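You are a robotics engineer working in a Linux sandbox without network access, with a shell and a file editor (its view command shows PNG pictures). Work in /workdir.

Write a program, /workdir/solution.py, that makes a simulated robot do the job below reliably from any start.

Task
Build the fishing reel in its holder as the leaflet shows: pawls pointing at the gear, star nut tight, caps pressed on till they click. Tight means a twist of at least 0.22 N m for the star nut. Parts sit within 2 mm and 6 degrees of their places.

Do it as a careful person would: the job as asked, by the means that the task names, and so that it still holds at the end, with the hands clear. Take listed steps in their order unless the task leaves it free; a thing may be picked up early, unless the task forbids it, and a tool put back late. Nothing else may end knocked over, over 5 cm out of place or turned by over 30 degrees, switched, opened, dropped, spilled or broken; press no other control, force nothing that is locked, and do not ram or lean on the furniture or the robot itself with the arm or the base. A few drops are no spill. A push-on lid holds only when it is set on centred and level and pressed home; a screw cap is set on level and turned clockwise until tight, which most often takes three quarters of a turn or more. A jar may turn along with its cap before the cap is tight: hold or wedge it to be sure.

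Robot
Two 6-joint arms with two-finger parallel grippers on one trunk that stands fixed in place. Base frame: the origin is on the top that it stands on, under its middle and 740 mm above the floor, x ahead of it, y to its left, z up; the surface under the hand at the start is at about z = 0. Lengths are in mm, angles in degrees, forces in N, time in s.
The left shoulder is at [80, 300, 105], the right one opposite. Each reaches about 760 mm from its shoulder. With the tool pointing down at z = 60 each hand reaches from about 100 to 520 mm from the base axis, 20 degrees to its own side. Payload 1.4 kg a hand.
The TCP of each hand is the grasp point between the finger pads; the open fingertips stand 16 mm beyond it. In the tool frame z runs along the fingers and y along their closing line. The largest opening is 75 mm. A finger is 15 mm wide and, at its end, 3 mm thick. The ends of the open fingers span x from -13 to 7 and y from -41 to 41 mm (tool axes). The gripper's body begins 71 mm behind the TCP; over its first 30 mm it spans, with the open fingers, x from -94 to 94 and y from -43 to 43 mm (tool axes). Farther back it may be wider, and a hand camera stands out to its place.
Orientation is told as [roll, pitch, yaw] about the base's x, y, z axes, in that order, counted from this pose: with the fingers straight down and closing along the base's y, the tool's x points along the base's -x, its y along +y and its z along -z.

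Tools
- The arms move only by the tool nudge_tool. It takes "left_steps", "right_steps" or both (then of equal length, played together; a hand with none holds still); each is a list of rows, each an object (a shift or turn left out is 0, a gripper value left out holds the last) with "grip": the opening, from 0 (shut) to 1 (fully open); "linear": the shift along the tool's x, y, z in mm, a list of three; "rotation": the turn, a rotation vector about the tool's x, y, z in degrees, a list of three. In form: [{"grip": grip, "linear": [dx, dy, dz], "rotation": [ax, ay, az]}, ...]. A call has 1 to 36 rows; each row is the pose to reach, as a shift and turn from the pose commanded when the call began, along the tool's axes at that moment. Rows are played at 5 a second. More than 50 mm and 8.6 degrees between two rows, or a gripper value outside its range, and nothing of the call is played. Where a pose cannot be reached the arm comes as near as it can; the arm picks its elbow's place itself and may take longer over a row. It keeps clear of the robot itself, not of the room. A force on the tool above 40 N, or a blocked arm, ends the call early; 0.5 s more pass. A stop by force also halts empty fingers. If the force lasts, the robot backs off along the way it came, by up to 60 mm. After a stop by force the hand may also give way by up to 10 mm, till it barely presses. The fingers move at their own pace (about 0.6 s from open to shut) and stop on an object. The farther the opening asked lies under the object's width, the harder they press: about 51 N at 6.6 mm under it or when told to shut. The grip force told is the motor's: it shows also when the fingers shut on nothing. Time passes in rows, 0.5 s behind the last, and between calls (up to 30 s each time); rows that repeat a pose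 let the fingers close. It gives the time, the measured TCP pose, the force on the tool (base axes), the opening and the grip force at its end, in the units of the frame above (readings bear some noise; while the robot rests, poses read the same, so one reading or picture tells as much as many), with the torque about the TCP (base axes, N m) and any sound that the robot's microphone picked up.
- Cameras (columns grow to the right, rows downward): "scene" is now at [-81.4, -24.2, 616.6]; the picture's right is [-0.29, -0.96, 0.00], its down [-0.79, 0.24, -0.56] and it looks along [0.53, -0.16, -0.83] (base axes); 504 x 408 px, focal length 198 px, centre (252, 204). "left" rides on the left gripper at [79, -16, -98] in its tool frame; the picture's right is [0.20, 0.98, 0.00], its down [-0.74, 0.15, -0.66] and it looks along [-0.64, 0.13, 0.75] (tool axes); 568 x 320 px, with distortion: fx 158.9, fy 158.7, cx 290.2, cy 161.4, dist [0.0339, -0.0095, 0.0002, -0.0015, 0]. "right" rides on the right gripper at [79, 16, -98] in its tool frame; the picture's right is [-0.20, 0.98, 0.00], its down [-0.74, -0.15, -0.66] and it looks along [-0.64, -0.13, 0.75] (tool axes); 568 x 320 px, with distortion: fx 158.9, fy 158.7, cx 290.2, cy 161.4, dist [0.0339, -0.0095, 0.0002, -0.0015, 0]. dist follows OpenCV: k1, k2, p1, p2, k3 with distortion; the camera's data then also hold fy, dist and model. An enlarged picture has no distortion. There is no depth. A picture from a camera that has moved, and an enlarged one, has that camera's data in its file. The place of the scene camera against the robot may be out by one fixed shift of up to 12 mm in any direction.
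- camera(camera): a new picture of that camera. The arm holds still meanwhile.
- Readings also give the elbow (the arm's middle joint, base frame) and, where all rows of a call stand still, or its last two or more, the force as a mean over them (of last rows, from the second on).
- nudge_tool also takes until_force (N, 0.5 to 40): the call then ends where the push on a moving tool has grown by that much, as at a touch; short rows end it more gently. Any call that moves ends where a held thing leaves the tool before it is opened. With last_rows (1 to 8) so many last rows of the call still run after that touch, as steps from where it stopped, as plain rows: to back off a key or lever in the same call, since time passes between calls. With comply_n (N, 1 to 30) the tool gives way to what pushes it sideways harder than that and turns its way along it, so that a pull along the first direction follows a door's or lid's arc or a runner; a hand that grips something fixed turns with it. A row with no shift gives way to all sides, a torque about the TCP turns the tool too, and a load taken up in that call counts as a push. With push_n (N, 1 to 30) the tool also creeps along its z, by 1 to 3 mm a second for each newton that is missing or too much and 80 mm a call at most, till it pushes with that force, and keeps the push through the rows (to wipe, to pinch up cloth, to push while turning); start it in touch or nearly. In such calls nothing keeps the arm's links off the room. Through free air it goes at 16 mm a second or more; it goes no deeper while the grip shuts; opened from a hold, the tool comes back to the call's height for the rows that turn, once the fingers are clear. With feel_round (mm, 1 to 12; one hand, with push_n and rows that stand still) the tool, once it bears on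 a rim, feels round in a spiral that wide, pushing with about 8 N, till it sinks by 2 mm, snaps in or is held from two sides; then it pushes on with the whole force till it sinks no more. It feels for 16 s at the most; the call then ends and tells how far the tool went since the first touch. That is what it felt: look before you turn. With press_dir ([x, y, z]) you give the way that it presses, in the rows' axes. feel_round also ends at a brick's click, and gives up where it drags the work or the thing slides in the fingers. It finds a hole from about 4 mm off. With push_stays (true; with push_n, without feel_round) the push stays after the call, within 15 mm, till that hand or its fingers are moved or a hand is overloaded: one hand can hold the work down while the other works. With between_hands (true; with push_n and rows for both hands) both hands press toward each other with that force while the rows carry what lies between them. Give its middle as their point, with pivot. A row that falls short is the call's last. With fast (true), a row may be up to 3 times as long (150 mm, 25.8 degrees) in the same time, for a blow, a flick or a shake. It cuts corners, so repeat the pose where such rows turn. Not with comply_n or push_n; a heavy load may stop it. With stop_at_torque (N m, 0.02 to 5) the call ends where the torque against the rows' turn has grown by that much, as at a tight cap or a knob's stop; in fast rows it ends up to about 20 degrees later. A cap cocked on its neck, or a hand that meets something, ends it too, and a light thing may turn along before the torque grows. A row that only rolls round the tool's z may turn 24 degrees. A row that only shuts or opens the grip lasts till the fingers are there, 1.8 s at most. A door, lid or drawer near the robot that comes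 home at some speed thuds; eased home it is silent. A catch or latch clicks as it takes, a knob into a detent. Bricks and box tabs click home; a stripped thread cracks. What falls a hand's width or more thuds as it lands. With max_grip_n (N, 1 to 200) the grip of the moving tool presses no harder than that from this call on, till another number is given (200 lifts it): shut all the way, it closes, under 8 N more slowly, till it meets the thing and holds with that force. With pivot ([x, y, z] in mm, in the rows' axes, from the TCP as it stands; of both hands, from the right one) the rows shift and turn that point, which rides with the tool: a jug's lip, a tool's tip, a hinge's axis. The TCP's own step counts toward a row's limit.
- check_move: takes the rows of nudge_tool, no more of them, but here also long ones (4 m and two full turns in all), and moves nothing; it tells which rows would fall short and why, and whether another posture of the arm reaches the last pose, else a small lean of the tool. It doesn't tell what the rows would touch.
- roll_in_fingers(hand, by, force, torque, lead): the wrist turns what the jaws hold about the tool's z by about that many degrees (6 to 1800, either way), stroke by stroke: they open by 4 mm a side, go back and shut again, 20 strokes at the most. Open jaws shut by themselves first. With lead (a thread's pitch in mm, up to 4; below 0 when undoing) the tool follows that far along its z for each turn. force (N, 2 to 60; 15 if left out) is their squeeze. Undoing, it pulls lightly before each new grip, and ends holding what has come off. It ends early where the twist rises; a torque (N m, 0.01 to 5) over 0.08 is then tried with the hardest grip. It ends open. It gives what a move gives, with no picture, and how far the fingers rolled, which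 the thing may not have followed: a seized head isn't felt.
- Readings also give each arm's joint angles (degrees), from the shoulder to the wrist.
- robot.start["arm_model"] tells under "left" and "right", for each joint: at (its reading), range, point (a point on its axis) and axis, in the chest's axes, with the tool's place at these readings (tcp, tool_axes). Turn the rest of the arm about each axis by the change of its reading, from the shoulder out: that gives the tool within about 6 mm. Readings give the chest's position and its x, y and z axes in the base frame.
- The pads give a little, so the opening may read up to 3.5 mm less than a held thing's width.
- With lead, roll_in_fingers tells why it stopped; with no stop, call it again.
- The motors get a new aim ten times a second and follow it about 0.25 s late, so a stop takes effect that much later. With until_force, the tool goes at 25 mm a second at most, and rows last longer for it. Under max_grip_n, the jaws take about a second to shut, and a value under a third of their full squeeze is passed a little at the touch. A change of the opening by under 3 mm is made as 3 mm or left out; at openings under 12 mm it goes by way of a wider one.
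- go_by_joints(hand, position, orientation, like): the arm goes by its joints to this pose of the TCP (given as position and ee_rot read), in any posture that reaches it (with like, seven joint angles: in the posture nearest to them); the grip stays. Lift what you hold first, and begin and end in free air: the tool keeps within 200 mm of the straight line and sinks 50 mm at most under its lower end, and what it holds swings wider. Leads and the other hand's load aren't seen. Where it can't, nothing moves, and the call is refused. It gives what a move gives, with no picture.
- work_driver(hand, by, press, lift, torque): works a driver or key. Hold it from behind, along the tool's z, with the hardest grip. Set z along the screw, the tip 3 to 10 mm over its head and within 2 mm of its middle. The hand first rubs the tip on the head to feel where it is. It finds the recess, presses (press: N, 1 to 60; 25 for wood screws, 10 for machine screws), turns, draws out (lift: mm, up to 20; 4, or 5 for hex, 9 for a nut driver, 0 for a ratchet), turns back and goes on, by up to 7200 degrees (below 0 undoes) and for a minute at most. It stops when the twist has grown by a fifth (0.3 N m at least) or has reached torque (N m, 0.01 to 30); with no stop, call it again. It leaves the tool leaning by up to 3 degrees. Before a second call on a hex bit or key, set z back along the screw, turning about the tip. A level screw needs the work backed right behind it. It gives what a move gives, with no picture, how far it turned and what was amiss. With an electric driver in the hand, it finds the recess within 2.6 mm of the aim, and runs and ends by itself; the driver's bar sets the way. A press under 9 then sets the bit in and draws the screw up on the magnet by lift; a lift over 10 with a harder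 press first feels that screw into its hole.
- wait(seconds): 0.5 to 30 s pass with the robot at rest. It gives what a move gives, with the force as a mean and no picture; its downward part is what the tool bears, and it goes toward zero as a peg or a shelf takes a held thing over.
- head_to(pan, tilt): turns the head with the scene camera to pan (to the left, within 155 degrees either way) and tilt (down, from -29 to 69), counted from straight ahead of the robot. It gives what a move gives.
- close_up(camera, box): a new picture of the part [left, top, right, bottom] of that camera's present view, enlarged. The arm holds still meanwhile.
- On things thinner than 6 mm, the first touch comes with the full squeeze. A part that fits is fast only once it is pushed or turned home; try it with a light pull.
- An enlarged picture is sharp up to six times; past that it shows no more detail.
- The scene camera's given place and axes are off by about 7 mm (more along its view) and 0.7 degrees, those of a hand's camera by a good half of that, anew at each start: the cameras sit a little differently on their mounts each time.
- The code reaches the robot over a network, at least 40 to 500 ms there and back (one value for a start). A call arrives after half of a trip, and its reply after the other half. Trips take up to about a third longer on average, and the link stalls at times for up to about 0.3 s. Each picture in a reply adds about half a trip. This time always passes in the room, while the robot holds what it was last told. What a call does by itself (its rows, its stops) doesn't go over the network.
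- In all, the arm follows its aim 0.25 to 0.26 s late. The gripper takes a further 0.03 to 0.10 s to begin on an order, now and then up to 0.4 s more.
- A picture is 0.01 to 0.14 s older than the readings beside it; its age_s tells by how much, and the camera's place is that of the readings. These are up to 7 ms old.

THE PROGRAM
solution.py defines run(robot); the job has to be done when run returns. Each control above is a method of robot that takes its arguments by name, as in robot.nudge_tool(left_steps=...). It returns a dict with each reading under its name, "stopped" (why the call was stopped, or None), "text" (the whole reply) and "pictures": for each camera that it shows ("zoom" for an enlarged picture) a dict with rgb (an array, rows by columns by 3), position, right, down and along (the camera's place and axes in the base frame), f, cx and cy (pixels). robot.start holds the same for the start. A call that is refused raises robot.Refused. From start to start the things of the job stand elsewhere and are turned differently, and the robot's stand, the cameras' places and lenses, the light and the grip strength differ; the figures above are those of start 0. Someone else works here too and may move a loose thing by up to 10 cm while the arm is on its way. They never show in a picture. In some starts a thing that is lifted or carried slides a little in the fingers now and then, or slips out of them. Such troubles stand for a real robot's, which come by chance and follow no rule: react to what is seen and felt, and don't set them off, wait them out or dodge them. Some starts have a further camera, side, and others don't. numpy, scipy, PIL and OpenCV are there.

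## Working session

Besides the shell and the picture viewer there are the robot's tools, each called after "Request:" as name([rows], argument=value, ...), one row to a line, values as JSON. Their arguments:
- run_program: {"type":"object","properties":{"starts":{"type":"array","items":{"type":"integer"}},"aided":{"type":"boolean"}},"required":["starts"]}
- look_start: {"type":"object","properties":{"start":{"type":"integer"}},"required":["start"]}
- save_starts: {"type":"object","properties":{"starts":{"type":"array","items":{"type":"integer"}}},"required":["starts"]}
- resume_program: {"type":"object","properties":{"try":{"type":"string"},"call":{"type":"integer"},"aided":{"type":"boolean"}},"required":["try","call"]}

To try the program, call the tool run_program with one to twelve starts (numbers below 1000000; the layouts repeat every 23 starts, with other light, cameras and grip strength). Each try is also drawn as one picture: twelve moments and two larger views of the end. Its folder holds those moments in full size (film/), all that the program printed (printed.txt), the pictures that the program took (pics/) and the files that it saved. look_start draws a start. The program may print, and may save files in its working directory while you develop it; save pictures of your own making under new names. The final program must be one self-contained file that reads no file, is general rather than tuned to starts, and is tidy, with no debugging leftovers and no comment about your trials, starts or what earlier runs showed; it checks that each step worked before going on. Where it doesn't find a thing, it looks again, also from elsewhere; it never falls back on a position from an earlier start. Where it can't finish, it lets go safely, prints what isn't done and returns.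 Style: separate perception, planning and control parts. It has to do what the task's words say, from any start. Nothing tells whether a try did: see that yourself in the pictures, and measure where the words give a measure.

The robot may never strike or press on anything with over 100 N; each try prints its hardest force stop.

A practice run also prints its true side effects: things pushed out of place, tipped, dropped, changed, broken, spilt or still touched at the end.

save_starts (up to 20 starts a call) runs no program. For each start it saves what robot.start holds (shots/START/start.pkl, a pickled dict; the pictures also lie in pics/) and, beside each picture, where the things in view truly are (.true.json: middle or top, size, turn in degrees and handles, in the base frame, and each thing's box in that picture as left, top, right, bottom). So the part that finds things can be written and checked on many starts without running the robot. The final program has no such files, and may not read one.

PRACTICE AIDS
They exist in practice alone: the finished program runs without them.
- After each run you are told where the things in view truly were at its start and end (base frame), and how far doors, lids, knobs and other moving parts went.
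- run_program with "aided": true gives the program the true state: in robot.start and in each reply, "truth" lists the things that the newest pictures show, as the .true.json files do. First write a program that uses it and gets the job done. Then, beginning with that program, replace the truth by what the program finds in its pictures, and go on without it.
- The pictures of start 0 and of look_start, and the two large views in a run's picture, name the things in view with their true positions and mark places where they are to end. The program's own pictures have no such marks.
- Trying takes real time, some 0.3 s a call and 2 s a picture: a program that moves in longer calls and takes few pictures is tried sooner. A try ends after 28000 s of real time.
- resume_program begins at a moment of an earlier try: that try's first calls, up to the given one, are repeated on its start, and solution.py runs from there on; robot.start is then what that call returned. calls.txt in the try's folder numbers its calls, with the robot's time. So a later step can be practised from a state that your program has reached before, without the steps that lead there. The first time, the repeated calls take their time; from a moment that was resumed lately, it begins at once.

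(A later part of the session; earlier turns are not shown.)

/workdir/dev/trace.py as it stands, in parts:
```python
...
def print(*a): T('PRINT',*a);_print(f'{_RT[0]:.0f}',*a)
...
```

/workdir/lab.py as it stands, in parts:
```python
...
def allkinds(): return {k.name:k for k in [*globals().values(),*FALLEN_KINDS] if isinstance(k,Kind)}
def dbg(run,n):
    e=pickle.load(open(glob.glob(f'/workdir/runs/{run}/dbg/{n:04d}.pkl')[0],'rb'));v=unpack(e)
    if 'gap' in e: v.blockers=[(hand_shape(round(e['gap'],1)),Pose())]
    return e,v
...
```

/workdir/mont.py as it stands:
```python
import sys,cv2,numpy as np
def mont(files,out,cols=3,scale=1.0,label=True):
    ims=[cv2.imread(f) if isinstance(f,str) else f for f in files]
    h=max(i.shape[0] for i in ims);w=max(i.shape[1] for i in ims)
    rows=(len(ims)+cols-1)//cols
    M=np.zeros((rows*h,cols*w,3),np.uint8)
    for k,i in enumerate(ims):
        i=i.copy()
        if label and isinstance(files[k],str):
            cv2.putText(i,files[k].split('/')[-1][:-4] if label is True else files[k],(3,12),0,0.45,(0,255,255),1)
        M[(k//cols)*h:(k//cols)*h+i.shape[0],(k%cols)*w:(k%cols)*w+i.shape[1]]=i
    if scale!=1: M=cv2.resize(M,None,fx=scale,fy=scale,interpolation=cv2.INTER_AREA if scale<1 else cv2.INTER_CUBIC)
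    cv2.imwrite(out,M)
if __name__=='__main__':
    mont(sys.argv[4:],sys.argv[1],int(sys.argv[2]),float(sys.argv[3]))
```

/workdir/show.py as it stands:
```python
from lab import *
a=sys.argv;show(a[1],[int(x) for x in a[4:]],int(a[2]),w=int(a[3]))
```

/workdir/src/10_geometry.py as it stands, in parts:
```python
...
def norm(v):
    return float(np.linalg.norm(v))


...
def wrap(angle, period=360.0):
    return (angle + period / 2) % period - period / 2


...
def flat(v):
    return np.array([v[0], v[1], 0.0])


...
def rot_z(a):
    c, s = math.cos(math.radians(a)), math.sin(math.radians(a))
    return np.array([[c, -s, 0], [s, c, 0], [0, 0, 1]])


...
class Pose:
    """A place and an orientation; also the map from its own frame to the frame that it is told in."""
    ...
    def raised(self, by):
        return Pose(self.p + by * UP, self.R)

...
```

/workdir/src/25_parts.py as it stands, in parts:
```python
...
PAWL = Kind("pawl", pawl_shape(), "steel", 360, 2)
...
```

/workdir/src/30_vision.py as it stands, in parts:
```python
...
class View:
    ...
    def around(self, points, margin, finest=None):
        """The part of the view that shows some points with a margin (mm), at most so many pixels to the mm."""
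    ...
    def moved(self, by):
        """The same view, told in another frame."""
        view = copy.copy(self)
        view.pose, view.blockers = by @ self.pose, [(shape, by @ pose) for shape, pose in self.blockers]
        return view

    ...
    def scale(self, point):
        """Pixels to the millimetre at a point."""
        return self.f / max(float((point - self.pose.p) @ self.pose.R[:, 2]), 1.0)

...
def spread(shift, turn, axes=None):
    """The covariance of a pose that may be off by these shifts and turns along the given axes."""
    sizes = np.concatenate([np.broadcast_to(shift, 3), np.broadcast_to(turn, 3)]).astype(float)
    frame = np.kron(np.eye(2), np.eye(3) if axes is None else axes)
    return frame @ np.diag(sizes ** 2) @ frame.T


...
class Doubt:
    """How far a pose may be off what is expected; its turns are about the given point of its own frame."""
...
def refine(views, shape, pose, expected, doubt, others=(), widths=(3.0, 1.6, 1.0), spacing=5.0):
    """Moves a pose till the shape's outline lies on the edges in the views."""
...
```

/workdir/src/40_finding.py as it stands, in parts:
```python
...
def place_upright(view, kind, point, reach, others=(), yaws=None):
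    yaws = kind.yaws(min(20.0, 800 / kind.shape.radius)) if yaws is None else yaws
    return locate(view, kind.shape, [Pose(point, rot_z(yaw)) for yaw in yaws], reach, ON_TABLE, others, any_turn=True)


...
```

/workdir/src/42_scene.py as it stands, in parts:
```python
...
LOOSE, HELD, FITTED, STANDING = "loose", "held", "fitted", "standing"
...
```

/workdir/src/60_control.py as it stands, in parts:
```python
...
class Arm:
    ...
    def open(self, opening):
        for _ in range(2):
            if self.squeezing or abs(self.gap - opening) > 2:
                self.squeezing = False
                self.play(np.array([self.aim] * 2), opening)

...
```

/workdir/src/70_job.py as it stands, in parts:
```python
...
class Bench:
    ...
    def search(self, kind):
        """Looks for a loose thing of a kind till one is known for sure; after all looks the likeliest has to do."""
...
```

```bash
cd /workdir && cat tr.sh dig.py dev/trace.py | cut -c1-220; W=170 ./tr.sh 042_start127 | grep -n -i "pawl" | head -60
```

```text
#!/bin/bash
# tr.sh RUN [from-pattern] [lines]
f=$(ls -d /workdir/runs/$1/ | head -1)trace.txt
if [ -n "$2" ]; then sed -n "/$2/,\$p" $f; else cat $f; fi | sed -E 's/\[ +/[/g; s/ +/ /g; s/\. / /g; s/\.\]/]/g; s/\.0,/,/g; s/\.0\)/)/g' | cut -c1-${W:-200} | head -${3:-200}
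import sys,glob,re,numpy as np
# stat.py RUN : per-start digest
for d in sorted(glob.glob(f'runs/{sys.argv[1]}*')):
    L=open(d+'/trace.txt').read().split('\n');print('==',d[5:],end=' ');first=False;out=[];fit=''
    for l in L:
        l=re.sub(r'\s+',' ',l.replace('[ ','[')).strip()
        if '==== FIT' in l: fit=l.split()[3]
        if 'closed' in l: first=True
        m=re.search(r'held (#\d+) (.*?) ([\d.]+) gap ([\d.]+) d \[(.*?)\] \[(.*?)\]',l)
        if m:
            dd=np.array(m[5].split(),float);r=np.array(m[6].split(),float)
            if float(m[3])<.35 or np.linalg.norm(dd)>(3 if first else .7) or np.linalg.norm(r[:2])>(3 if first else 1.2): out.append(f'{fit}: '+l)
            first=False
        if re.search('PRINT|TEXT|DRAG|SET_DOWN|PRESS|TURN|RECOVER',l): out.append(f'{fit}: '+l[:int(sys.argv[2]) if len(sys.argv)>2 else 130])
    print('last fit',fit,L[-2][:30]);[print('  ',o) for o in out]
# ---- dev tracing ----
import pickle,time,os,traceback
np.set_printoptions(precision=1,suppress=True,linewidth=200)
_T=open('trace.txt','w');_N=[0];_B=[None];_RT=[0]
def T(*a): _T.write(f'{_RT[0]:6.1f} '+' '.join(f'{x:.2f}' if isinstance(x,float) else str(x) for x in a)+'\n');_T.flush()
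def _pack(v): return dict(png=cv2.imencode('.jpg',v.rgb[:,:,::-1],[1,96,cv2.IMWRITE_JPEG_SAMPLING_FACTOR,cv2.IMWRITE_JPEG_SAMPLING_FACTOR_444])[1],filled=cv2.imencode('.png',v.filled.astype('u1'))[1],f=v.f,centre=v.centr
def _shot(tag,view,items,**kw):
    _N[0]+=1;os.makedirs('dbg',exist_ok=True)
    e=_pack(view);e.update(tag=tag,t=_RT[0],items=[(k.name,p.p,p.R) for k,p in items],**kw);pickle.dump(e,open(f'dbg/{_N[0]:04d}.pkl','wb'));return f'#{_N[0]}'
def _things(sc): return [(t.kind.name,t.pose.p,t.pose.R,t.state,t.merit) for t in sc.things]
def _wrap(cls,name):
    def deco(f):
        old=getattr(cls,name);setattr(cls,name,lambda *a,**k:f(old,*a,**k));return f
    return deco
@_wrap(Posture,'note')
def _(old,s,r): _RT[0]=r['t'];old(s,r)
@_wrap(Arm,'note')
def _(old,s,r):
    old(s,r);x=r['text']
    for l in x.split('\n'):
        if not(l.startswith(('left_','right_','chest','head ','t:','left joints allow','right joints allow')) or not l.strip()): T('  TEXT',l[:260])
    if r['stopped']: T('  STOPPED',r['stopped'])
@_wrap(HandEye,'follow')
def _(old,s,view,thing,others=(),*a,**k):
    t0=s.posture.tool;p0=thing.pose;L=[];g=globals();lo=g['locate']
    g['locate']=lambda *a,**k:(L.append(lo(*a,**k)),L[-1])[1]
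    try: f=old(s,view,thing,others,*a,**k)
    finally: g['locate']=lo
    t1=s.posture.tool
    n=_shot('follow',view,[(thing.kind,t0.inverse()@L[0].pose)],gap=s.posture.gap,tool=(t1.p,t1.R),read=s.posture.read,side=s.posture.linkage.side,things=_things(_B[0].scene))
    T('  follow',n,thing.kind.name,'ok' if f else 'FAIL',*(['ASTRAY'] if k.get('astray') else []),L[0].score,int(L[0].count),'tool',t1.p-t0.p,rotation_vector(t1.R@t0.R.T),'thing',(thing.pose.p-p0.p)[:2],round(wrap(thing.
_H=[None]
@_wrap(HandEye,'held')
def _(old,s,view,kind,exp,shift,*a):
    f=old(s,view,kind,exp,shift,*a)
    if shift is not SLIDING[0]: _H[0]=f;return f
    g=_H[0];w=f.score>max(g.score+.12,.3);b=f if w else g;n=_shot('held',view,[(kind,b.pose)],gap=s.posture.gap)
    T('  held',n,kind.name,b.score,'gap',s.posture.gap,'d',b.pose.p-exp.p,rotation_vector(b.pose.R@exp.R.T),'SLID from' if w else 'wide',(g if w else f).score);return f
@_wrap(HandEye,'calibrate')
def _(old,s): r=old(s);T('calib',r,s.mount.p);return r
@_wrap(HandEye,'look_round')
def _(old,s,sc,*a,**k):
    V=[];ov=s.view;s.view=lambda *a:(V.append(ov(*a)),V[-1])[1]
    try: r=old(s,sc,*a,**k)
    finally: del s.view
    t=s.posture.tool;n=V[0] and _shot('round',V[0],[(x.kind,t.inverse()@x.pose) for x in r],gap=s.posture.gap,tool=(t.p,t.R))
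    T(' round',n,[f'{x.kind.name} {x.merit:.2f} {x.pose.p[:2]}' for x in r],'err',s.posture.errors);return r
@_wrap(Scene,'survey')
def _(old,s,v):
    t=time.process_time();old(s,v);n=_shot('survey',v,[],qs={a.side:a.posture.read for a in _B[0].arms});T('survey',n,time.process_time()-t,len(s.things))
@_wrap(Bench,'survey')
def _(old,s): old(s);T('scene',[f'{x.kind.name[:9]} {x.merit:.2f} {x.pose.p[:2].astype(int)}' for x in s.scene.things])
@_wrap(Bench,'__init__')
def _(old,s,r): _B[0]=s;old(s,r)
@_wrap(Bench,'pick')
def _(old,s,arm,t,g): T('PICK',arm.side,t.kind.name,t.pose.p,'r',int(arm.linkage.reach_to(t.pose.p)),'way',int(wrap(g.way+t.pose.yaw-arm.linkage.direction_to(t.pose.p))),'lean',g.lean,'spare',g.spare);return old(s,arm,t,
@_wrap(Builder,'best_plan')
def _(old,s,t,seat,*a):
    r=old(s,t,seat,*a)
    if t in s.scene.things: T(' plan',t.kind.name,r and (r[0].side,round(float(r[1]),1),r[2].lean))
    return r
@_wrap(Bench,'set_down')
def _(old,s,arm,p,*a): T('SET_DOWN',arm.side,p.p);return old(s,arm,p,*a)
@_wrap(Arm,'slide')
def _(old,s,tool,*a,**k):
    d=tool.p-s.tool.p;r=old(s,tool,*a,**k);P=(0,0,16)
    T('   slide',d,'miss',s.tool(P)-tool(P),round(s.tool.turn_to(tool),1),'F',np.array(s.reply[s.side+'_force']),*(['load z',s.load.pose.p[2]] if s.load else ['tip z',lowest_point(hand_shape(20),s.tool)[2]]),*(['push',s.
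@_wrap(Arm,'travel')
def _(old,s,st,*a,**k): T(' travel',s.side,[s.posture.tool_at(q).p.astype(int).tolist() for q in st]);return old(s,st,*a,**k)
@_wrap(HandEye,'seated')
def _(old,s,kind,place,rise,others):
    V=[];ov=s.view;s.view=lambda *a:(V.append(ov(*a)),V[-1])[1];L=[];g=globals();lo=g['refine'];g['refine']=lambda *a,**k:(L.append(lo(*a,**k)),L[-1])[1]
    try: b=old(s,kind,place,rise,others)
    finally: del s.view;g['refine']=lo
    t=s.posture.tool;n=V[0] and _shot('measure',V[0],[(kind,t.inverse()@b.pose)],gap=s.posture.gap,tool=(t.p,t.R),things=_things(_B[0].scene));r=place.inverse()@b.pose
    T(' MEASURE',n,kind.name,b.score,int(b.count),r.p,round(r.yaw,1),round(r.tilt,1),'rival',max([f.score for f in L if abs(f.pose.p[2]-b.pose.p[2])>2 and f.count>.3*b.count]+[0.]));return b
@_wrap(Builder,'straighten')
def _(old,s,arm,seat,a): T('TURN',a);return old(s,arm,seat,a)
@_wrap(Bench,'in_the_way')
def _(old,s,arm,t): r=old(s,arm,t);T('DRAG blocker of',t.kind.name,r and r.kind.name);return r
_ps=plan_stroke
def plan_stroke(room,t,*a):
    r=_ps(room,t,*a);T('DRAG',t.kind.name,'r',int(room.posture.linkage.reach_to(t.pose.p)),r and ('lean',int(angle_between(r.tool.axis,-UP)),'q',room.posture.nearest_joints(r.poses(t)[0])[0].astype(int),'style',r.style,'
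_bl=best_lie
def best_lie(v,t,o):
    k,f=_bl(v,t,o);n=_shot('lie',v,[(k,f.pose)],was=(t.kind.name,t.pose.p),others=_things(_B[0].scene),bl=[(p.p,p.R) for _,p in v.blockers],truth=_LT[0]);T('LIE',n,t.kind.name,'->',k.name,f.score,f.pose.p,int(f.pose.yaw)
@_wrap(Bench,'stand_up')
def _(old,s,arm,t,*a): T('STAND_UP',t.kind.name);r=old(s,arm,t,*a);T('STOOD',r,getattr(t.kind,'angle',0));return r
for _k in FALLEN_KINDS[1:]: _k.name+=f' {_k.angle}'+'b'*(_k.turn<0)
_LT=[None]
@_wrap(Builder,'press_home')
def _(old,s,*a): T('PRESS');return old(s,*a)
@_wrap(Arm,'swing')
def _(old,s,t,ab,an,*a,**k):
    r=old(s,t,ab,an,*a,**k)
    if s.load: T('  swing',an,'z',s.load.pose.p[2],'xy',(s.load.pose.p-ab)[:2],'ft',s.twist,'gap',s.gap)
    return r
@_wrap(Posture,'felt')
def _(old,s,p,h): T('  felt',p[2]-h);old(s,p,h)
@_wrap(Arm,'close')
def _(old,s,f): r=old(s,f);T('  closed',s.gap,s.reply[s.side+'_finger_force']);return r
@_wrap(Builder,'fit')
def _(old,s,seat):
    if seat not in s.fitted: pickle.dump(_state(s),open(f'state{SEATS.index(seat)}.pkl','wb'))
    T('==== FIT',SEATS.index(seat),seat.kind.name,'call',s.robot.n,'cpu',int(time.process_time()));return old(s,seat)
def _state(s):
    return dict(things=[(t.kind.name,t.pose.p,t.pose.R,t.state,{k.name:v for k,v in t.merits.items()},t.unsure) for t in s.scene.things],maps=(s.scene.bare,s.scene.foreign,s.scene.searched),n=s.robot.n,
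      arms=[(a.aim,a.trail,a.posture.errors,a.posture.covariance,a.eye.mount.p,a.eye.mount.R) for a in s.arms])
_TR={}
def _truth(tr):
    for t in (tr['things'] if isinstance(tr,dict) else tr):
        key=t['name'];v=(tuple(t.get('centre',t.get('top',()))),t.get('yaw'),*(['tilt',t['tilt']] if t.get('tilt') else []))
        if key not in _TR: _TR[key]=[];_TR.setdefault('first',T('TRUTH0',t) or 1)
        if v not in _TR[key]:
            if _RT[0]>0: T('      TRUTH',key,*v)
            _TR[key].append(v)
class _Robot:
    def __init__(s,r): s._r=r;s.n=0;s.start=r.start;s.Refused=r.Refused
    def __getattr__(s,k):
        f=getattr(s._r,k)
        def g(**kw):
            s.n+=1;r=f(**kw)
            if r.get('truth'): _truth(r['truth']);_LT[0]=r['truth']
            return r
        return g
_print=print
def print(*a): T('PRINT',*a);_print(f'{_RT[0]:.0f}',*a)
_run=run
_RESUME=None
def _resume(robot,k,st):
    r=robot.wait(seconds=0.5);r['pictures']={n:robot.camera(camera=n)['pictures'][n] for n in('scene','left','right')}
    robot.start=r;robot.n+=st['n'];b=Builder(robot);K={k.name:k for k in [*globals().values(),*FALLEN_KINDS] if isinstance(k,Kind)}
    for nm,p,R,state,m,u in st['things']:
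        t=Thing(K[nm],Pose(p,R),{K[a]:v for a,v in m.items()},u);t.state=state;t.turned=state==LOOSE or k in(11,12) and nm=='spool';b.scene.things.append(t)
    b.fitted={seat:min(b.scene.all_of(seat.kind,FITTED),key=lambda t:norm(t.pose.p-b.seat_pose(seat).p)) for seat in SEATS[:k]}
    b.scene.bare,b.scene.foreign,b.scene.searched=st['maps'];b.scene.map_clutter()
    for a,x in zip(b.arms,st['arms']):
        a.aim,a.trail,a.posture.errors,a.posture.covariance=x[:4];a.eye.mount=Pose(*x[4:6])
    _hook(b,k,st)
def _hook(b,k,st):
    try:
        b.fitter=b.arms[1]
        for seat in STEPS[STEPS.index(SEATS[k]):]: b.fit(seat)
    except Stuck as e: print('not done:',e)
    b.finish()
def run(robot):
    try: _resume(_Robot(robot),*_RESUME) if _RESUME else _run(_Robot(robot))
    except Exception: print(traceback.format_exc()[-900:])
    T('END cpu',time.process_time())
2: 0.0 TRUTH0 {'name': 'check pawl', 'centre': [549, 505, 5.0], 'size': [22, 15, 9.0], 'yaw': 43, 'tilt': 0, 'foot_top_z': [0, 9.0]}
46: 104.8 round #14 ['back plate 0.65 [648.5 410.4]', 'line guard 0.61 [506.9 444.1]', 'pawl 0.76 [549.2 499.7]'] err [0.1 0.1 -0.1 -3.6 0.7 0.6 -11 -9.5 1.8]
124: 184.1 ==== FIT 1 pawl call 164 cpu 68
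125: 184.1 plan pawl ('left', 4.2, 24)
127: 191.5 follow #33 pawl ok 0.69 63 tool [-0.4 0.3 -0.4] [-0 0.1 -0 ] thing [0.4 -1.7] 1.50
129: 191.5 round #35 ['pawl 0.76 [549.6 498 ]', 'line guard 0.61 [505.8 440.8]', 'pawl 0.57 [596.3 571.6]'] err [0.2 0.4 -0.2 -4.6 0.5 -0.6 -15.4 -11 4.8]
130: 193.4 plan pawl ('left', 4.2, 24)
131: 193.4 PICK left pawl [549.6 498 0 ] r 528 way 21 lean 24 spare 6.00
133: 195.1 follow #36 pawl ok 0.59 120 tool [0 -0.2 -0.4] [-0.1 0.1 0 ] thing [-0.8 0.3] -0.30
135: 196.3 follow #37 pawl ok 0.57 118 tool [-0.2 -0.2 -0.5] [-0.1 0.1 0 ] thing [0 0.1] -0.10
140: 200.2 TRUTH check pawl (548, 507, 5) 41.00
142: 201.6 TRUTH check pawl (549, 507, 14) 41.00
144: 203.0 held #38 pawl 0.72 gap 13.70 d [0.6 0.1 -0.2] [0.7 0 2.2] wide 0.72
146: 203.0 TRUTH check pawl (334, 213, 133) 45.00 tilt 1
147: 210.4 held #39 pawl 0.67 gap 13.70 d [-0 -0 0] [-0.1 0 -0.2] wide 0.69
151: 210.4 TRUTH check pawl (336, 215, 129) 45.00 tilt 1
153: 212.2 TRUTH check pawl (335, 217, 48) 45.00 tilt 1
155: 214.4 held #43 pawl 0.71 gap 13.70 d [-0 0 0] [-0.1 -0.1 -0.1] wide 0.53
159: 214.4 TRUTH check pawl (335, 217, 45) 45.00 tilt 1
161: 216.3 held #47 pawl 0.70 gap 13.70 d [-0 0 0] [0 -0 0.1] wide 0.51
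165: 216.3 TRUTH check pawl (335, 217, 39) 45.00 tilt 1
167: 218.1 held #51 pawl 0.70 gap 13.70 d [0 -0 0] [-0 0 -0.1] wide 0.51
171: 218.1 TRUTH check pawl (334, 217, 39) 45.00 tilt 1
173: 219.9 TRUTH check pawl (336, 216, 44) 44.00 tilt 1
175: 221.0 TRUTH check pawl (335, 216, 40) 45.00 tilt 1
177: 222.0 TRUTH check pawl (338, 215, 41) 45.00 tilt 1
179: 223.0 TRUTH check pawl (334, 216, 29) 45.00 tilt 1
182: 225.8 TRUTH check pawl (335, 216, 29) 45.00
189: 232.3 MEASURE #58 pawl 0.70 77 [0.4 0.3 -0.3] -0.10 1.20 rival 0.26
190: 232.3 ==== FIT 2 pawl call 213 cpu 73
191: 232.3 plan pawl None
193: 242.1 follow #59 pawl ok 0.57 60 tool [-0.2 1.7 1 ] [0.3 -0.2 -0 ] thing [1.2 -3 ] 1.40
194: 242.1 round #60 ['pawl 0.57 [597.5 568.6]'] err [0.2 0.7 -0.3 -5.1 0.4 -0.7 -16.5 -8.9 5.7]
195: 243.7 plan pawl None
196: 243.7 PICK left pawl [597.5 568.6 0 ] r 600 way 39 lean 44 spare 6.00
198: 251.6 follow #61 pawl ok 0.61 96 tool [2.4 -1 -4.1] [-0.2 -0.2 -0.1] thing [-5.6 3.9] -1.20
```

```bash
cd /workdir && python3 show.py 042_start127 4 400 59 61 63 65 67 69 71 99 && echo done
```

```text
done
```

View /workdir/v/a.png

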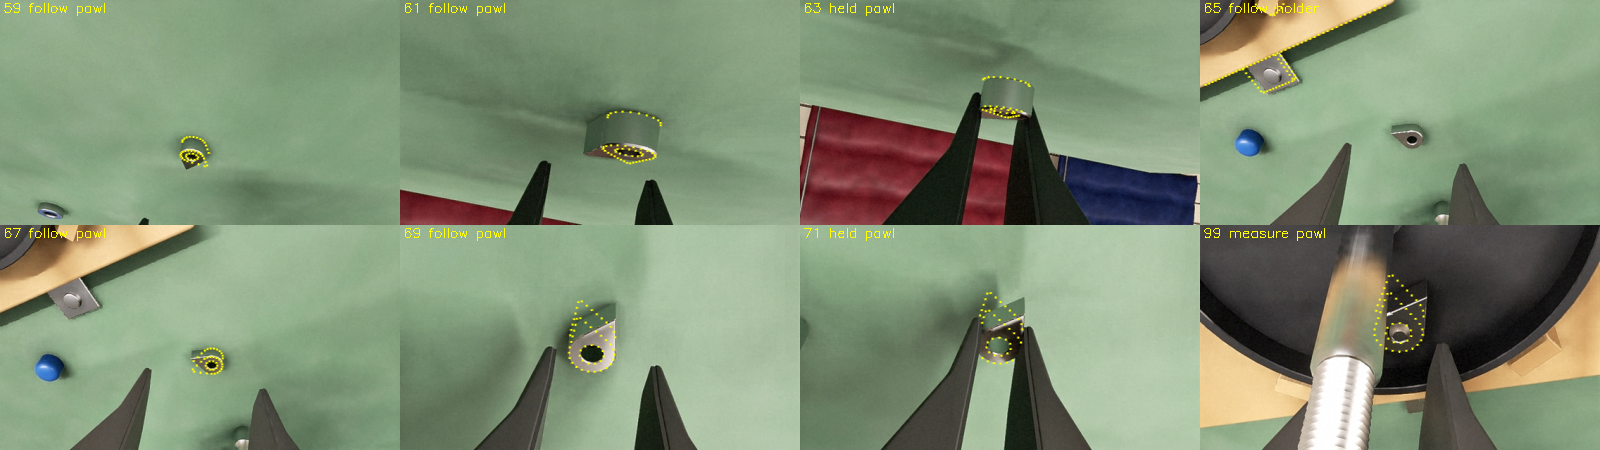

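```bash
cd /workdir && W=150 ./tr.sh 042_start127 | grep -n -i "pawl\|TURN" | sed -n 38,120p | grep -v "TRUTH" 
```

```text
(no output)
```

```bash
cd /workdir && cat src/42_scene.py | sed -n 1,75p; grep -n "def slide_search" -A42 src/30_vision.py; grep -n "^def refine" -A48 src/30_vision.py
```

```text
# ======================================================================================================
# Perception: what is known of the table
# ======================================================================================================

LOOSE, HELD, FITTED, STANDING = "loose", "held", "fitted", "standing"
CELL = 10.0
CELLS = np.dstack(np.meshgrid(np.arange(-400, 1150, CELL), np.arange(-1150, 1150, CELL), [0.0]))
CLUTTER_HEIGHT = 115.0
SURE = 0.4


class Thing:
    """A thing with its pose, how far off that may be, whether it may have been turned, and how well each kind suits it."""

    def __init__(self, kind, pose, merits=None, unsure=5.0):
        self.kind, self.pose, self.merits, self.unsure = kind, pose, merits or {kind.upright: 1.0}, unsure
        self.turned = True
        self.state = STANDING if kind in (LEAFLET, HOLDER, REST) else LOOSE

    @property
    def merit(self):
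        return self.merits[self.kind.upright]

    @property
    def placed(self):
        return self.kind.shape, self.pose

    @property
    def middle(self):
        return self.pose.p + self.pose.axis * min(self.kind.shape.height / 2, 20.0)

    def doubt(self):
        self.merits[self.kind.upright] = min(self.merit, SURE - 0.05)


class Scene:
    """The things on the table, specks that weren't recognised, and the cells that show bare table or something unknown.

    Parts of a kind that was lost from sight may have fallen over.
    """

    def __init__(self):
        self.things, self.specks, self.lost = [], [], set()
        self.bare = np.zeros(CELLS.shape[:2], bool)
        self.foreign = np.zeros(CELLS.shape[:2], bool)
        self.searched = np.zeros(CELLS.shape[:2], bool)
        self.on_table = np.zeros(CELLS.shape[:2], bool)
        self.clutter = np.zeros((0, 3))

    @property
    def small_kinds(self):
        return SMALL_KINDS + tuple(kind for kind in FALLEN_KINDS if kind.upright in self.lost) + (REST,) * (WASHER in self.lost)

    @property
    def resting_washers(self):
        return [washer for washer in self.loose(WASHER) if washer.pose.p[2] > REST_TOP / 2]

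    def all_of(self, kind, state=None):
        found = [thing for thing in self.things if thing.kind.upright is kind.upright and state in (None, thing.state)]
        return sorted(found, key=lambda thing: -thing.merit)

    def one(self, kind, state=None):
        return next(iter(self.all_of(kind, state)), None)

    def loose(self, kind):
        return [thing for thing in self.all_of(kind) if thing.state in (LOOSE, STANDING)]

    def might_be(self, kind):
        """The small loose things that may have been taken for something else than a kind, the likeliest first."""
        found = [thing for thing in self.things if thing.state == LOOSE and thing.kind not in LARGE_KINDS
                 and (thing.merit < 0.5 or thing.merits.get(kind, 0.0) > 0.5 * thing.merit)]
        return sorted(found, key=lambda thing: thing.merit - thing.merits.get(kind, 0.0))

    def near(self, point, reach, but=()):
247:def slide_search(view, shape, poses, reach, others=(), keep=3, slack=2.0, in_plane=True):
248-    """Slides each pose's outline over the picture, by up to reach mm, and returns the best places."""
249-    scale = view.scale(poses[0].p)
250-    stride = max(1, int(slack))
251-    span = int(reach * scale / stride) + 1
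252-    pad = span * stride
253-    maps = [cv2.copyMakeBorder(cv2.GaussianBlur(m, (0, 0), slack * 0.6), pad, pad, pad, pad,
254-                               cv2.BORDER_CONSTANT, value=0.05) for m in view.edge_maps]
255-    spacing = max(4.0, shape.radius * scale / 10)
256-    found = []
257-    for pose in poses:
258-        _, pixels, normals, weights = view.outline(shape, pose, spacing, others)
259-        if len(pixels) < 6:
260-            continue
261-        bins = np.round(np.arctan2(normals[:, 1], normals[:, 0]) / math.pi * EDGE_BINS).astype(int) % EDGE_BINS
262-        votes = np.zeros((2 * span + 1, 2 * span + 1), np.float32)
263-        for (u, v), k, weight in zip(np.round(pixels).astype(int), bins, weights):
264-            votes += np.float32(weight) * maps[k][v:v + 2 * pad + 1:stride, u:u + 2 * pad + 1:stride]
265-        votes /= weights.sum()
266-        tops = np.argwhere(votes == cv2.dilate(votes, np.ones((5, 5), np.uint8)))
267-        middle = pose.p + pose.axis * shape.height / 2
268-        for row, column in sorted(tops, key=lambda t: -votes[t[0], t[1]])[:keep]:
269-            ray = view.rays(view.project(middle) + (np.array([column, row]) - span) * stride)
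270-            normal = pose.axis if in_plane and ray @ pose.axis < -0.3 else -unit(middle - view.pose.p)
271-            depth = (middle - view.pose.p) @ normal / min(ray @ normal, -1e-3)
272-            found.append((float(votes[row, column]), pose.shifted(view.pose.p + depth * ray - middle)))
273-    found.sort(key=lambda item: -item[0])
274-    return [pose for _, pose in found[:keep]]
275-
213:def refine(views, shape, pose, expected, doubt, others=(), widths=(3.0, 1.6, 1.0), spacing=5.0):
214-    """Moves a pose till the shape's outline lies on the edges in the views."""
215-    score, total, information = 0.0, 0.0, doubt.information
216-    for width in widths:
217-        pivot = pose(doubt.about)
218-        rows, offsets, clear, weights = [], [], [], []
219-        for view in views:
220-            points, pixels, normals, weight = view.outline(shape, pose, spacing, others)
221-            if len(points) < 4 or not weight.any():
222-                continue
223-            shift = np.stack([((view.project(points + 0.01 * e) - pixels) * normals).sum(1) / 0.01
224-                              for e in np.eye(3)], 1)
225-            rows.append(np.hstack([shift, np.radians(np.cross(points - pivot, shift))]))
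226-            found = view.edge_peaks(pixels, normals, math.ceil(2.5 * width + 1))
227-            offsets.append(found[0])
228-            clear.append(found[1])
229-            weights.append(weight)
230-        if not rows:
231-            return Fit(pose, 0.0, 0.0, doubt.information)
232-        rows, offsets, clear, weights = map(np.concatenate, (rows, offsets, clear, weights))
233-        off = np.concatenate([pivot - expected(doubt.about), rotation_vector(pose.R @ expected.R.T)])
234-        trust = min(1.0, 25.0 / weights.sum()) / (0.5 * width) ** 2
235-        step = np.zeros(6)
236-        for _ in range(8):
237-            miss, suits = match_edges(offsets, clear, rows @ step, width)
238-            weighted = rows.T * (weights * suits * trust)
239-            information = weighted @ rows + doubt.information
240-            step += np.linalg.solve(information, weighted @ miss - doubt.information @ (off + step))
241-        total = float(weights.sum())
242-        score = float(weights @ match_edges(offsets, clear, rows @ step, width)[1]) / total
243-        pose = pose.turned(rotation(step[3:]), pivot).shifted(step[:3])
244-    return Fit(pose, score, total, information)
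245-
246-
247-def slide_search(view, shape, poses, reach, others=(), keep=3, slack=2.0, in_plane=True):
248-    """Slides each pose's outline over the picture, by up to reach mm, and returns the best places."""
249-    scale = view.scale(poses[0].p)
250-    stride = max(1, int(slack))
251-    span = int(reach * scale / stride) + 1
252-    pad = span * stride
253-    maps = [cv2.copyMakeBorder(cv2.GaussianBlur(m, (0, 0), slack * 0.6), pad, pad, pad, pad,
254-                               cv2.BORDER_CONSTANT, value=0.05) for m in view.edge_maps]
255-    spacing = max(4.0, shape.radius * scale / 10)
256-    found = []
257-    for pose in poses:
258-        _, pixels, normals, weights = view.outline(shape, pose, spacing, others)
259-        if len(pixels) < 6:
260-            continue
261-        bins = np.round(np.arctan2(normals[:, 1], normals[:, 0]) / math.pi * EDGE_BINS).astype(int) % EDGE_BINS
```

```bash
cd /workdir && cat > m10.py <<'E'
from lab import *
import re
K=allkinds()
for d in sorted(glob.glob('runs/042_*')):
    run=d[5:]
    for l in open(d+'/trace.txt'):
        m=re.search(r'follow #(\d+) pawl (\w+)',l)
        if not m: continue
        n=int(m[1]);e,v=dbg(run,n);t=Pose(*e['tool']);w=v.moved(t);p=t@Pose(*e['items'][0][1:]);p=Pose(flat(p.p),rot_z(p.yaw))
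        t0=time.time()
        kept,turned=(place_upright(w,PAWL,p.p,6,[],y) for y in ([p.yaw],None))
        el=math.degrees(math.atan2(w.pose.p[2],norm(flat(w.pose.p-p.p))))
        print(run,n,m[2],'el',int(el),'scale %.1f'%w.scale(p.p),'kept %.2f %d turned %.2f %d  dyaw %d %d'%(kept.score,kept.count,turned.score,turned.count,wrap(kept.pose.yaw-p.yaw),wrap(turned.pose.yaw-p.yaw)),'%.1fs'%(time.time()-t0))
E
python3 m10.py
```

```text
042_start116 3 FAIL el 31 scale 2.3 kept 0.00 0 turned 0.44 12  dyaw 0 -97 0.1s
042_start116 10 ok el 40 scale 2.0 kept 0.81 52 turned 0.81 52  dyaw 0 0 0.1s
042_start116 39 ok el 53 scale 2.1 kept 0.79 51 turned 0.80 51  dyaw 0 0 0.1s
042_start116 41 ok el 55 scale 4.8 kept 0.70 83 turned 0.71 83  dyaw 0 -2 0.1s
042_start116 42 ok el 53 scale 5.0 kept 0.71 83 turned 0.71 83  dyaw -1 -1 0.1s
042_start116 64 ok el 54 scale 2.1 kept 0.75 67 turned 0.76 67  dyaw 0 0 0.1s
042_start116 66 ok el 50 scale 5.1 kept 0.67 81 turned 0.65 81  dyaw 0 0 0.1s
042_start116 67 ok el 49 scale 5.1 kept 0.64 80 turned 0.64 80  dyaw 0 0 0.1s
042_start116 70 ok el 51 scale 2.1 kept 0.78 54 turned 0.79 54  dyaw 1 -1 0.1s
042_start116 72 ok el 55 scale 4.8 kept 0.68 84 turned 0.69 84  dyaw 0 0 0.1s
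042_start116 73 ok el 54 scale 5.0 kept 0.69 83 turned 0.69 83  dyaw 0 2 0.1s
042_start119 9 ok el 54 scale 1.5 kept 0.74 42 turned 0.75 42  dyaw 1 1 0.1s
042_start119 30 ok el 39 scale 1.2 kept 0.64 28 turned 0.64 28  dyaw 0 0 0.1s
042_start119 31 ok el 45 scale 1.4 kept 0.74 39 turned 0.74 39  dyaw 3 3 0.1s
042_start119 45 FAIL el 55 scale 2.1 kept 0.07 70 turned 0.10 70  dyaw -6 -144 0.1s
042_start119 49 ok el 37 scale 1.3 kept 0.64 33 turned 0.64 33  dyaw 0 0 0.1s
042_start119 52 ok el 56 scale 2.1 kept 0.74 70 turned 0.74 70  dyaw 0 0 0.1s
042_start119 53 ok el 46 scale 2.0 kept 0.76 44 turned 0.77 44  dyaw 0 0 0.1s
042_start119 56 ok el 55 scale 4.8 kept 0.64 80 turned 0.66 80  dyaw 0 0 0.1s
042_start119 57 ok el 55 scale 5.0 kept 0.62 80 turned 0.63 80  dyaw 0 0 0.1s
042_start119 79 ok el 54 scale 2.1 kept 0.74 64 turned 0.75 64  dyaw 0 0 0.1s
042_start119 82 ok el 52 scale 4.7 kept 0.77 76 turned 0.77 76  dyaw 0 0 0.1s
042_start119 83 ok el 49 scale 4.9 kept 0.74 74 turned 0.74 74  dyaw 0 0 0.1s
042_start119 87 ok el 55 scale 2.1 kept 0.71 67 turned 0.71 67  dyaw 0 0 0.1s
042_start119 90 ok el 57 scale 4.7 kept 0.62 81 turned 0.62 81  dyaw 0 0 0.1s
042_start119 91 ok el 56 scale 4.9 kept 0.65 81 turned 0.66 81  dyaw 0 0 0.1s
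042_start121 37 ok el 53 scale 2.1 kept 0.78 66 turned 0.78 66  dyaw 0 0 0.1s
042_start121 39 ok el 55 scale 4.7 kept 0.60 80 turned 0.65 80  dyaw 1 -1 0.1s
042_start121 40 ok el 56 scale 4.8 kept 0.60 81 turned 0.55 81  dyaw 0 1 0.1s
042_start121 74 ok el 54 scale 2.1 kept 0.74 55 turned 0.74 55  dyaw 0 0 0.1s
042_start121 76 ok el 57 scale 4.6 kept 0.79 86 turned 0.80 86  dyaw 0 0 0.1s
042_start121 77 ok el 56 scale 4.8 kept 0.74 85 turned 0.74 85  dyaw 0 0 0.1s
042_start121 524 FAIL el 59 scale 2.5 kept 0.23 78 turned 0.31 76  dyaw -2 94 0.1s
042_start121 525 FAIL el 66 scale 2.7 kept 0.37 82 turned 0.37 81  dyaw 0 -7 0.1s
042_start123 25 ok el 53 scale 2.1 kept 0.72 63 turned 0.72 63  dyaw 0 0 0.1s
042_start123 27 ok el 53 scale 4.4 kept 0.73 83 turned 0.73 83  dyaw 0 0 0.1s
042_start123 28 ok el 53 scale 4.6 kept 0.74 81 turned 0.74 81  dyaw 0 0 0.1s
042_start123 32 ok el 53 scale 2.1 kept 0.66 64 turned 0.67 64  dyaw 0 0 0.1s
042_start123 34 ok el 43 scale 4.6 kept 0.68 70 turned 0.68 70  dyaw 0 0 0.1s
042_start123 35 ok el 41 scale 4.7 kept 0.69 68 turned 0.70 68  dyaw 0 0 0.1s
042_start123 90 ok el 51 scale 2.0 kept 0.69 51 turned 0.69 51  dyaw 0 0 0.1s
042_start123 92 ok el 48 scale 4.6 kept 0.67 79 turned 0.67 79  dyaw 1 1 0.1s
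042_start123 93 ok el 47 scale 4.7 kept 0.63 78 turned 0.63 78  dyaw 0 0 0.1s
042_start123 96 ok el 53 scale 2.1 kept 0.70 67 turned 0.70 67  dyaw 1 1 0.1s
042_start123 98 ok el 54 scale 4.5 kept 0.64 83 turned 0.65 83  dyaw 0 0 0.1s
042_start123 99 ok el 54 scale 4.7 kept 0.61 83 turned 0.64 82  dyaw 2 -2 0.1s
042_start124 6 ok el 43 scale 1.2 kept 0.61 36 turned 0.61 36  dyaw 5 5 0.1s
042_start124 36 ok el 52 scale 2.1 kept 0.69 54 turned 0.72 54  dyaw -3 0 0.1s
042_start124 39 ok el 53 scale 4.8 kept 0.67 83 turned 0.68 83  dyaw 0 0 0.1s
042_start124 40 ok el 53 scale 4.9 kept 0.64 83 turned 0.66 83  dyaw 0 0 0.1s
042_start124 69 ok el 34 scale 2.2 kept 0.76 60 turned 0.76 60  dyaw 0 0 0.1s
042_start124 71 ok el 32 scale 5.0 kept 0.62 69 turned 0.62 67  dyaw 0 0 0.1s
042_start124 72 ok el 28 scale 5.1 kept 0.60 65 turned 0.68 63  dyaw 0 0 0.1s
042_start124 76 ok el 53 scale 2.1 kept 0.68 65 turned 0.68 65  dyaw 0 0 0.1s
042_start124 78 ok el 49 scale 4.7 kept 0.67 80 turned 0.67 80  dyaw 0 0 0.1s
042_start124 79 ok el 48 scale 4.8 kept 0.64 81 turned 0.64 79  dyaw 0 0 0.1s
042_start126 33 ok el 51 scale 2.1 kept 0.71 52 turned 0.71 52  dyaw 0 0 0.1s
042_start126 35 ok el 41 scale 4.7 kept 0.70 67 turned 0.71 68  dyaw 1 0 0.1s
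042_start126 36 ok el 40 scale 4.8 kept 0.68 66 turned 0.69 66  dyaw 0 0 0.1s
042_start126 58 ok el 42 scale 2.1 kept 0.75 47 turned 0.75 47  dyaw -4 -4 0.1s
042_start126 61 ok el 41 scale 4.6 kept 0.77 75 turned 0.78 75  dyaw 0 0 0.1s
042_start126 62 ok el 39 scale 4.8 kept 0.71 73 turned 0.62 75  dyaw 0 -1 0.1s
042_start126 66 ok el 52 scale 2.1 kept 0.69 66 turned 0.69 66  dyaw 0 0 0.1s
042_start126 68 ok el 47 scale 4.6 kept 0.79 79 turned 0.79 78  dyaw 1 1 0.1s
042_start126 69 ok el 46 scale 4.7 kept 0.77 77 turned 0.77 76  dyaw 0 0 0.1s
042_start127 33 ok el 45 scale 2.2 kept 0.80 61 turned 0.80 61  dyaw 0 0 0.1s
042_start127 36 ok el 36 scale 4.8 kept 0.62 67 turned 0.79 65  dyaw 0 0 0.1s
042_start127 37 ok el 34 scale 4.9 kept 0.60 64 turned 0.71 63  dyaw 1 0 0.1s
042_start127 59 ok el 34 scale 2.2 kept 0.46 63 turned 0.83 57  dyaw 19 -58 0.1s
042_start127 61 ok el 18 scale 5.2 kept 0.69 55 turned 0.71 63  dyaw -39 -55 0.1s
042_start127 62 ok el 16 scale 5.1 kept 0.64 53 turned 0.64 61  dyaw -35 -53 0.1s
042_start127 67 ok el 53 scale 2.1 kept 0.49 55 turned 0.77 54  dyaw -1 -40 0.1s
042_start127 69 ok el 52 scale 4.4 kept 0.53 78 turned 0.81 82  dyaw 8 -44 0.1s
042_start127 70 ok el 52 scale 4.5 kept 0.52 80 turned 0.73 78  dyaw 11 -44 0.1s
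042_start129 30 ok el 52 scale 2.1 kept 0.55 53 turned 0.56 53  dyaw 0 0 0.1s
042_start129 32 ok el 54 scale 4.6 kept 0.70 83 turned 0.71 83  dyaw 0 0 0.1s
042_start129 33 ok el 54 scale 4.7 kept 0.67 83 turned 0.68 83  dyaw 0 -1 0.1s
042_start129 80 ok el 34 scale 2.3 kept 0.62 64 turned 0.63 64  dyaw 6 6 0.1s
042_start129 82 ok el 72 scale 4.4 kept 0.60 84 turned 0.60 84  dyaw 1 1 0.1s
042_start129 83 ok el 70 scale 4.5 kept 0.60 84 turned 0.67 83  dyaw -1 0 0.1s
042_start129 88 ok el 52 scale 2.1 kept 0.71 67 turned 0.71 67  dyaw 0 0 0.1s
042_start129 90 ok el 54 scale 4.5 kept 0.74 79 turned 0.74 78  dyaw 1 1 0.1s
042_start129 91 ok el 53 scale 4.7 kept 0.69 79 turned 0.70 79  dyaw 0 0 0.1s
042_start132 34 ok el 53 scale 2.1 kept 0.65 65 turned 0.65 65  dyaw 0 0 0.1s
042_start132 36 ok el 55 scale 4.7 kept 0.76 79 turned 0.76 79  dyaw 0 0 0.1s
042_start132 37 ok el 53 scale 4.8 kept 0.69 79 turned 0.69 79  dyaw 0 0 0.1s
042_start132 60 ok el 42 scale 2.1 kept 0.72 52 turned 0.73 52  dyaw 2 2 0.1s
042_start132 62 ok el 23 scale 5.0 kept 0.71 60 turned 0.71 60  dyaw 0 0 0.1s
042_start132 63 ok el 22 scale 5.1 kept 0.71 60 turned 0.72 60  dyaw 0 0 0.1s
042_start132 67 ok el 53 scale 2.1 kept 0.61 68 turned 0.61 68  dyaw -2 -2 0.1s
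042_start132 69 ok el 55 scale 4.8 kept 0.60 83 turned 0.61 83  dyaw 0 0 0.1s
042_start132 70 ok el 55 scale 4.9 kept 0.60 83 turned 0.60 83  dyaw 0 0 0.1s
042_start136 30 ok el 53 scale 2.1 kept 0.57 54 turned 0.58 54  dyaw -1 -1 0.1s
042_start136 34 ok el 49 scale 4.6 kept 0.74 72 turned 0.74 72  dyaw 0 0 0.1s
042_start136 35 ok el 48 scale 4.8 kept 0.71 72 turned 0.71 72  dyaw 0 0 0.1s
042_start136 38 ok el 55 scale 2.1 kept 0.76 68 turned 0.76 68  dyaw 0 0 0.1s
042_start136 40 ok el 56 scale 5.1 kept 0.68 84 turned 0.69 84  dyaw 0 0 0.1s
042_start136 41 ok el 56 scale 5.3 kept 0.68 85 turned 0.69 85  dyaw 0 0 0.1s
042_start136 63 ok el 54 scale 2.1 kept 0.78 66 turned 0.78 66  dyaw 0 0 0.1s
042_start136 65 ok el 53 scale 5.1 kept 0.59 83 turned 0.59 81  dyaw -1 -1 0.1s
042_start136 66 ok el 52 scale 5.3 kept 0.79 82 turned 0.80 82  dyaw 0 0 0.1s
042_start137 40 ok el 52 scale 2.0 kept 0.68 53 turned 0.71 52  dyaw 0 1 0.1s
042_start137 42 ok el 48 scale 4.8 kept 0.80 80 turned 0.80 80  dyaw 0 0 0.1s
042_start137 43 ok el 47 scale 5.0 kept 0.72 79 turned 0.73 79  dyaw 0 0 0.1s
042_start137 87 ok el 54 scale 2.1 kept 0.76 69 turned 0.76 69  dyaw -1 -1 0.1s
042_start137 89 ok el 65 scale 4.7 kept 0.78 83 turned 0.78 83  dyaw 0 0 0.1s
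042_start137 90 ok el 63 scale 4.9 kept 0.76 82 turned 0.77 82  dyaw 0 0 0.1s
042_start137 94 ok el 52 scale 2.0 kept 0.70 51 turned 0.71 51  dyaw 0 0 0.1s
042_start137 96 ok el 54 scale 4.8 kept 0.77 84 turned 0.78 84  dyaw 0 0 0.1s
042_start137 97 ok el 53 scale 4.9 kept 0.75 83 turned 0.76 83  dyaw 0 0 0.1s
```

```bash
cd /workdir && W=150 ./tr.sh 042_start127 "" 5000 | grep -n -i "MEASURE.*pawl\|TURN\|FIT [1-4] \|TRUTH check pawl (3[0-9][0-9], [0-9]*, \(29\|3.\))" | head -50; grep -n "SEATS = " -A32 src/55_planning.py
```

```text
124: 184.1 ==== FIT 1 pawl call 164 cpu 68
165: 216.3 TRUTH check pawl (335, 217, 39) 45.00 tilt 1
171: 218.1 TRUTH check pawl (334, 217, 39) 45.00 tilt 1
179: 223.0 TRUTH check pawl (334, 216, 29) 45.00 tilt 1
182: 225.8 TRUTH check pawl (335, 216, 29) 45.00
189: 232.3 MEASURE #58 pawl 0.70 77 [0.4 0.3 -0.3] -0.10 1.20 rival 0.26
190: 232.3 ==== FIT 2 pawl call 213 cpu 73
280: 322.0 TRUTH check pawl (379, 262, 39) -177.00
304: 333.4 TRUTH check pawl (379, 262, 32) -179.00
306: 335.0 TRUTH check pawl (379, 262, 29) -179.00
314: 342.4 MEASURE #99 pawl 0.42 74 [-0.3 0.3 -0.1] -1.60 1.20 rival 0.23
315: 342.4 ==== FIT 3 gear call 304 cpu 81
476: 500.8 ==== FIT 4 bearing call 425 cpu 96
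606: 621.4 ==== FIT 1 pawl call 526 cpu 108
610: 621.4 MEASURE #184 pawl 0.71 86 [-0.2 0.4 0.2] 1.50 1.70 rival 0.23
611: 621.4 ==== FIT 2 pawl call 529 cpu 109
615: 621.4 MEASURE #188 pawl 0.50 76 [0.1 -0.5 0.7] -12.30 0.30 rival 0.20
616: 621.4 TURN -16.78
629: 640.6 TRUTH check pawl (379, 262, 29) -175.00
631: 642.0 TRUTH check pawl (379, 260, 29) -158.00
638: 656.2 MEASURE #195 pawl 0.76 71 [-0.1 0.2 -0.5] -4.70 0.80 rival 0.23
639: 656.2 TURN -21.78
654: 680.3 TRUTH check pawl (380, 259, 29) -138.00
658: 680.3 MEASURE #202 pawl 0.68 100 [-0.3 0.3 -0.2] 19.80 1.20 rival 0.27
1200:1203.0 TRUTH check pawl (336, 216, 29) 45.00
1205:1205.5 TRUTH check pawl (335, 216, 29) 44.00
72:SEATS = [
73-    Seat(PLATE, HOLDER, 0, 0, HOLDER_TOP, 30),
74-    Seat(PAWL, PLATE, PAWL_PIN, 0, 5.8, PAWL_PIN_TOP, 180, drop=2),
75-    Seat(PAWL, PLATE, -PAWL_PIN, 0, 5.8, PAWL_PIN_TOP, drop=2),
76-    Seat(GEAR, PLATE, 0, 0, 7.0, SPINDLE_TOP, drop=24),
77-    Seat(BEARING, PLATE, 0, 0, 16.0, SPINDLE_TOP, drop=12, firm=True),
78-    Seat(SPOOL, PLATE, 0, 0, 18.0, SPINDLE_TOP, 20),
79-    Seat(BEARING, PLATE, 0, 0, 46.0, SPINDLE_TOP, drop=12, firm=True),
80-    Seat(WASHER, PLATE, 0, 0, 54.0, SPINDLE_TOP, drop=7),
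81-    Seat(PRESSURE_PLATE, PLATE, 0, 0, 57.0, SPINDLE_TOP, drop=3),
82-    Seat(SLEEVE, PLATE, 0, 0, 65.0, SPINDLE_TOP, drop=3),
83-    Seat(NUT, PLATE, 0, 0, 77.0, SPINDLE_TOP),
84-    Seat(SPINDLE_CAP, PLATE, 0, 0, 90.3, SPINDLE_TOP, firm=True),
85-    Seat(HANDLE, SPOOL, HANDLE_PIN, 0, 23.65, HANDLE_PIN_TOP, drop=3),
86-    Seat(HANDLE, SPOOL, -HANDLE_PIN, 0, 23.65, HANDLE_PIN_TOP, drop=3),
87-    Seat(HANDLE_CAP, SPOOL, HANDLE_PIN, 0, 49.0, HANDLE_PIN_TOP, firm=True),
88-    Seat(HANDLE_CAP, SPOOL, -HANDLE_PIN, 0, 49.0, HANDLE_PIN_TOP, firm=True),
89-    Seat(GUARD, PLATE, 0, GUARD_PINS, 4.6, GUARD_PIN_TOP),
90-]
91-STEPS = SEATS[:5] + SEATS[1:3] + SEATS[5:]  # the pawls are checked once more before the spool hides them
92-CLICKING = (SPINDLE_CAP, HANDLE_CAP)
93-
94-
95-class Grasp:
96-    """A hold with one direction and lean: the part's pose in the tool's frame, and the room on each side of it."""
97-
98-    def __init__(self, hold, way, lean, spare=6.0):
99-        self.hold, self.way, self.lean, self.spare = hold, way, lean, spare
100-        self.part = hold.tool(way, lean).inverse()
101-
102-    @property
103-    def opening(self):
104-        return self.hold.width + 2 * self.spare
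```

```bash
cd /workdir && cat > m11.py <<'E'
from lab import *
import re
K=allkinds()
for d in sorted(glob.glob('runs/042_*')+glob.glob('runs/041_*')):
    run=d[5:]
    if not os.path.exists(d+'/trace.txt'): continue
    for l in open(d+'/trace.txt'):
        m=re.search(r'MEASURE #(\d+) pawl ([\d.]+)',l)
        if not m: continue
        n=int(m[1]);e,v=dbg(run,n);t=Pose(*e['tool']);w=v.moved(t);p=t@Pose(*e['items'][0][1:]);place=Pose(p.p,rot_z(p.yaw));shape=PAWL.shape
        others=[(K[nm].shape,Pose(q,R)) for nm,q,R,st,_ in e['things'] if st==FITTED and not(nm=='pawl' and norm(q-p.p)<10)]
        view = w.around(np.concatenate([place.raised(z)(shape.corners) for z in (-2, 13)]), 15, 5.0)
        doubt = Doubt(spread((0.6, 0.6, 2), (1, 1, 8)))
        fits=[refine([view],shape,q,q,doubt,others,(4.,2.,1.2),4.) for q in [place.turned(rot_z(a)) for a in range(-180,180,15)]]
        r=[f.score*math.sqrt(f.count) for f in fits];dy=[wrap(f.pose.yaw-p.yaw) for f in fits]
        near=max(x for x,y in zip(r,dy) if abs(y)<6);far=max((x,y) for x,y in zip(r,dy) if abs(y)>=6)
        print(run,n,m[2],'near %.2f far %.2f at %d  ratio %.2f'%(near,*far,far[0]/near))
E
python3 m11.py | sort -k11 -n | tail -30
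```

```text
041_start95 58 0.65 near 6.28 far 4.85 at 34  ratio 0.77
041_start97 80 0.84 near 7.11 far 5.46 at 30  ratio 0.77
042_start136 62 0.66 near 5.74 far 4.44 at 31  ratio 0.77
041_start99 89 0.71 near 6.55 far 5.09 at -15  ratio 0.78
042_start123 56 0.69 near 6.69 far 5.23 at -15  ratio 0.78
042_start126 57 0.68 near 6.43 far 5.05 at -20  ratio 0.79
042_start123 120 0.71 near 5.83 far 4.64 at -32  ratio 0.80
042_start127 58 0.70 near 6.30 far 5.06 at -25  ratio 0.80
042_start132 58 0.62 near 6.38 far 5.11 at 7  ratio 0.80
042_start137 79 0.70 near 7.32 far 5.87 at -7  ratio 0.80
041_start128 61 0.64 near 6.59 far 5.35 at -9  ratio 0.81
042_start137 118 0.57 near 4.44 far 3.59 at -13  ratio 0.81
042_start137 65 0.68 near 6.59 far 5.33 at -17  ratio 0.81
042_start124 68 0.58 near 6.13 far 5.11 at -17  ratio 0.83
041_start101 62 0.64 near 7.02 far 5.94 at -7  ratio 0.85
042_start137 72 0.67 near 6.52 far 5.69 at -6  ratio 0.87
041_start128 75 0.62 near 5.88 far 5.20 at -7  ratio 0.88
042_start119 78 0.67 near 6.45 far 5.88 at -9  ratio 0.91
041_start94 58 0.55 near 5.82 far 5.33 at -7  ratio 0.92
041_start128 68 0.63 near 6.08 far 5.67 at -8  ratio 0.93
042_start121 61 0.62 near 6.29 far 5.89 at -8  ratio 0.94
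042_start124 201 0.59 near 5.87 far 5.51 at -7  ratio 0.94
042_start124 61 0.59 near 6.04 far 5.71 at -7  ratio 0.94
042_start116 63 0.63 near 5.92 far 5.69 at -8  ratio 0.96
041_start108 59 0.63 near 5.87 far 5.70 at 7  ratio 0.97
041_start108 66 0.67 near 6.65 far 6.46 at -7  ratio 0.97
042_start129 54 0.55 near 4.46 far 4.31 at -8  ratio 0.97
042_start124 208 0.60 near 5.69 far 5.74 at -7  ratio 1.01
042_start127 188 0.50 near 4.36 far 6.01 at -26  ratio 1.38
042_start127 99 0.42 near 4.30 far 6.80 at -42  ratio 1.58
```

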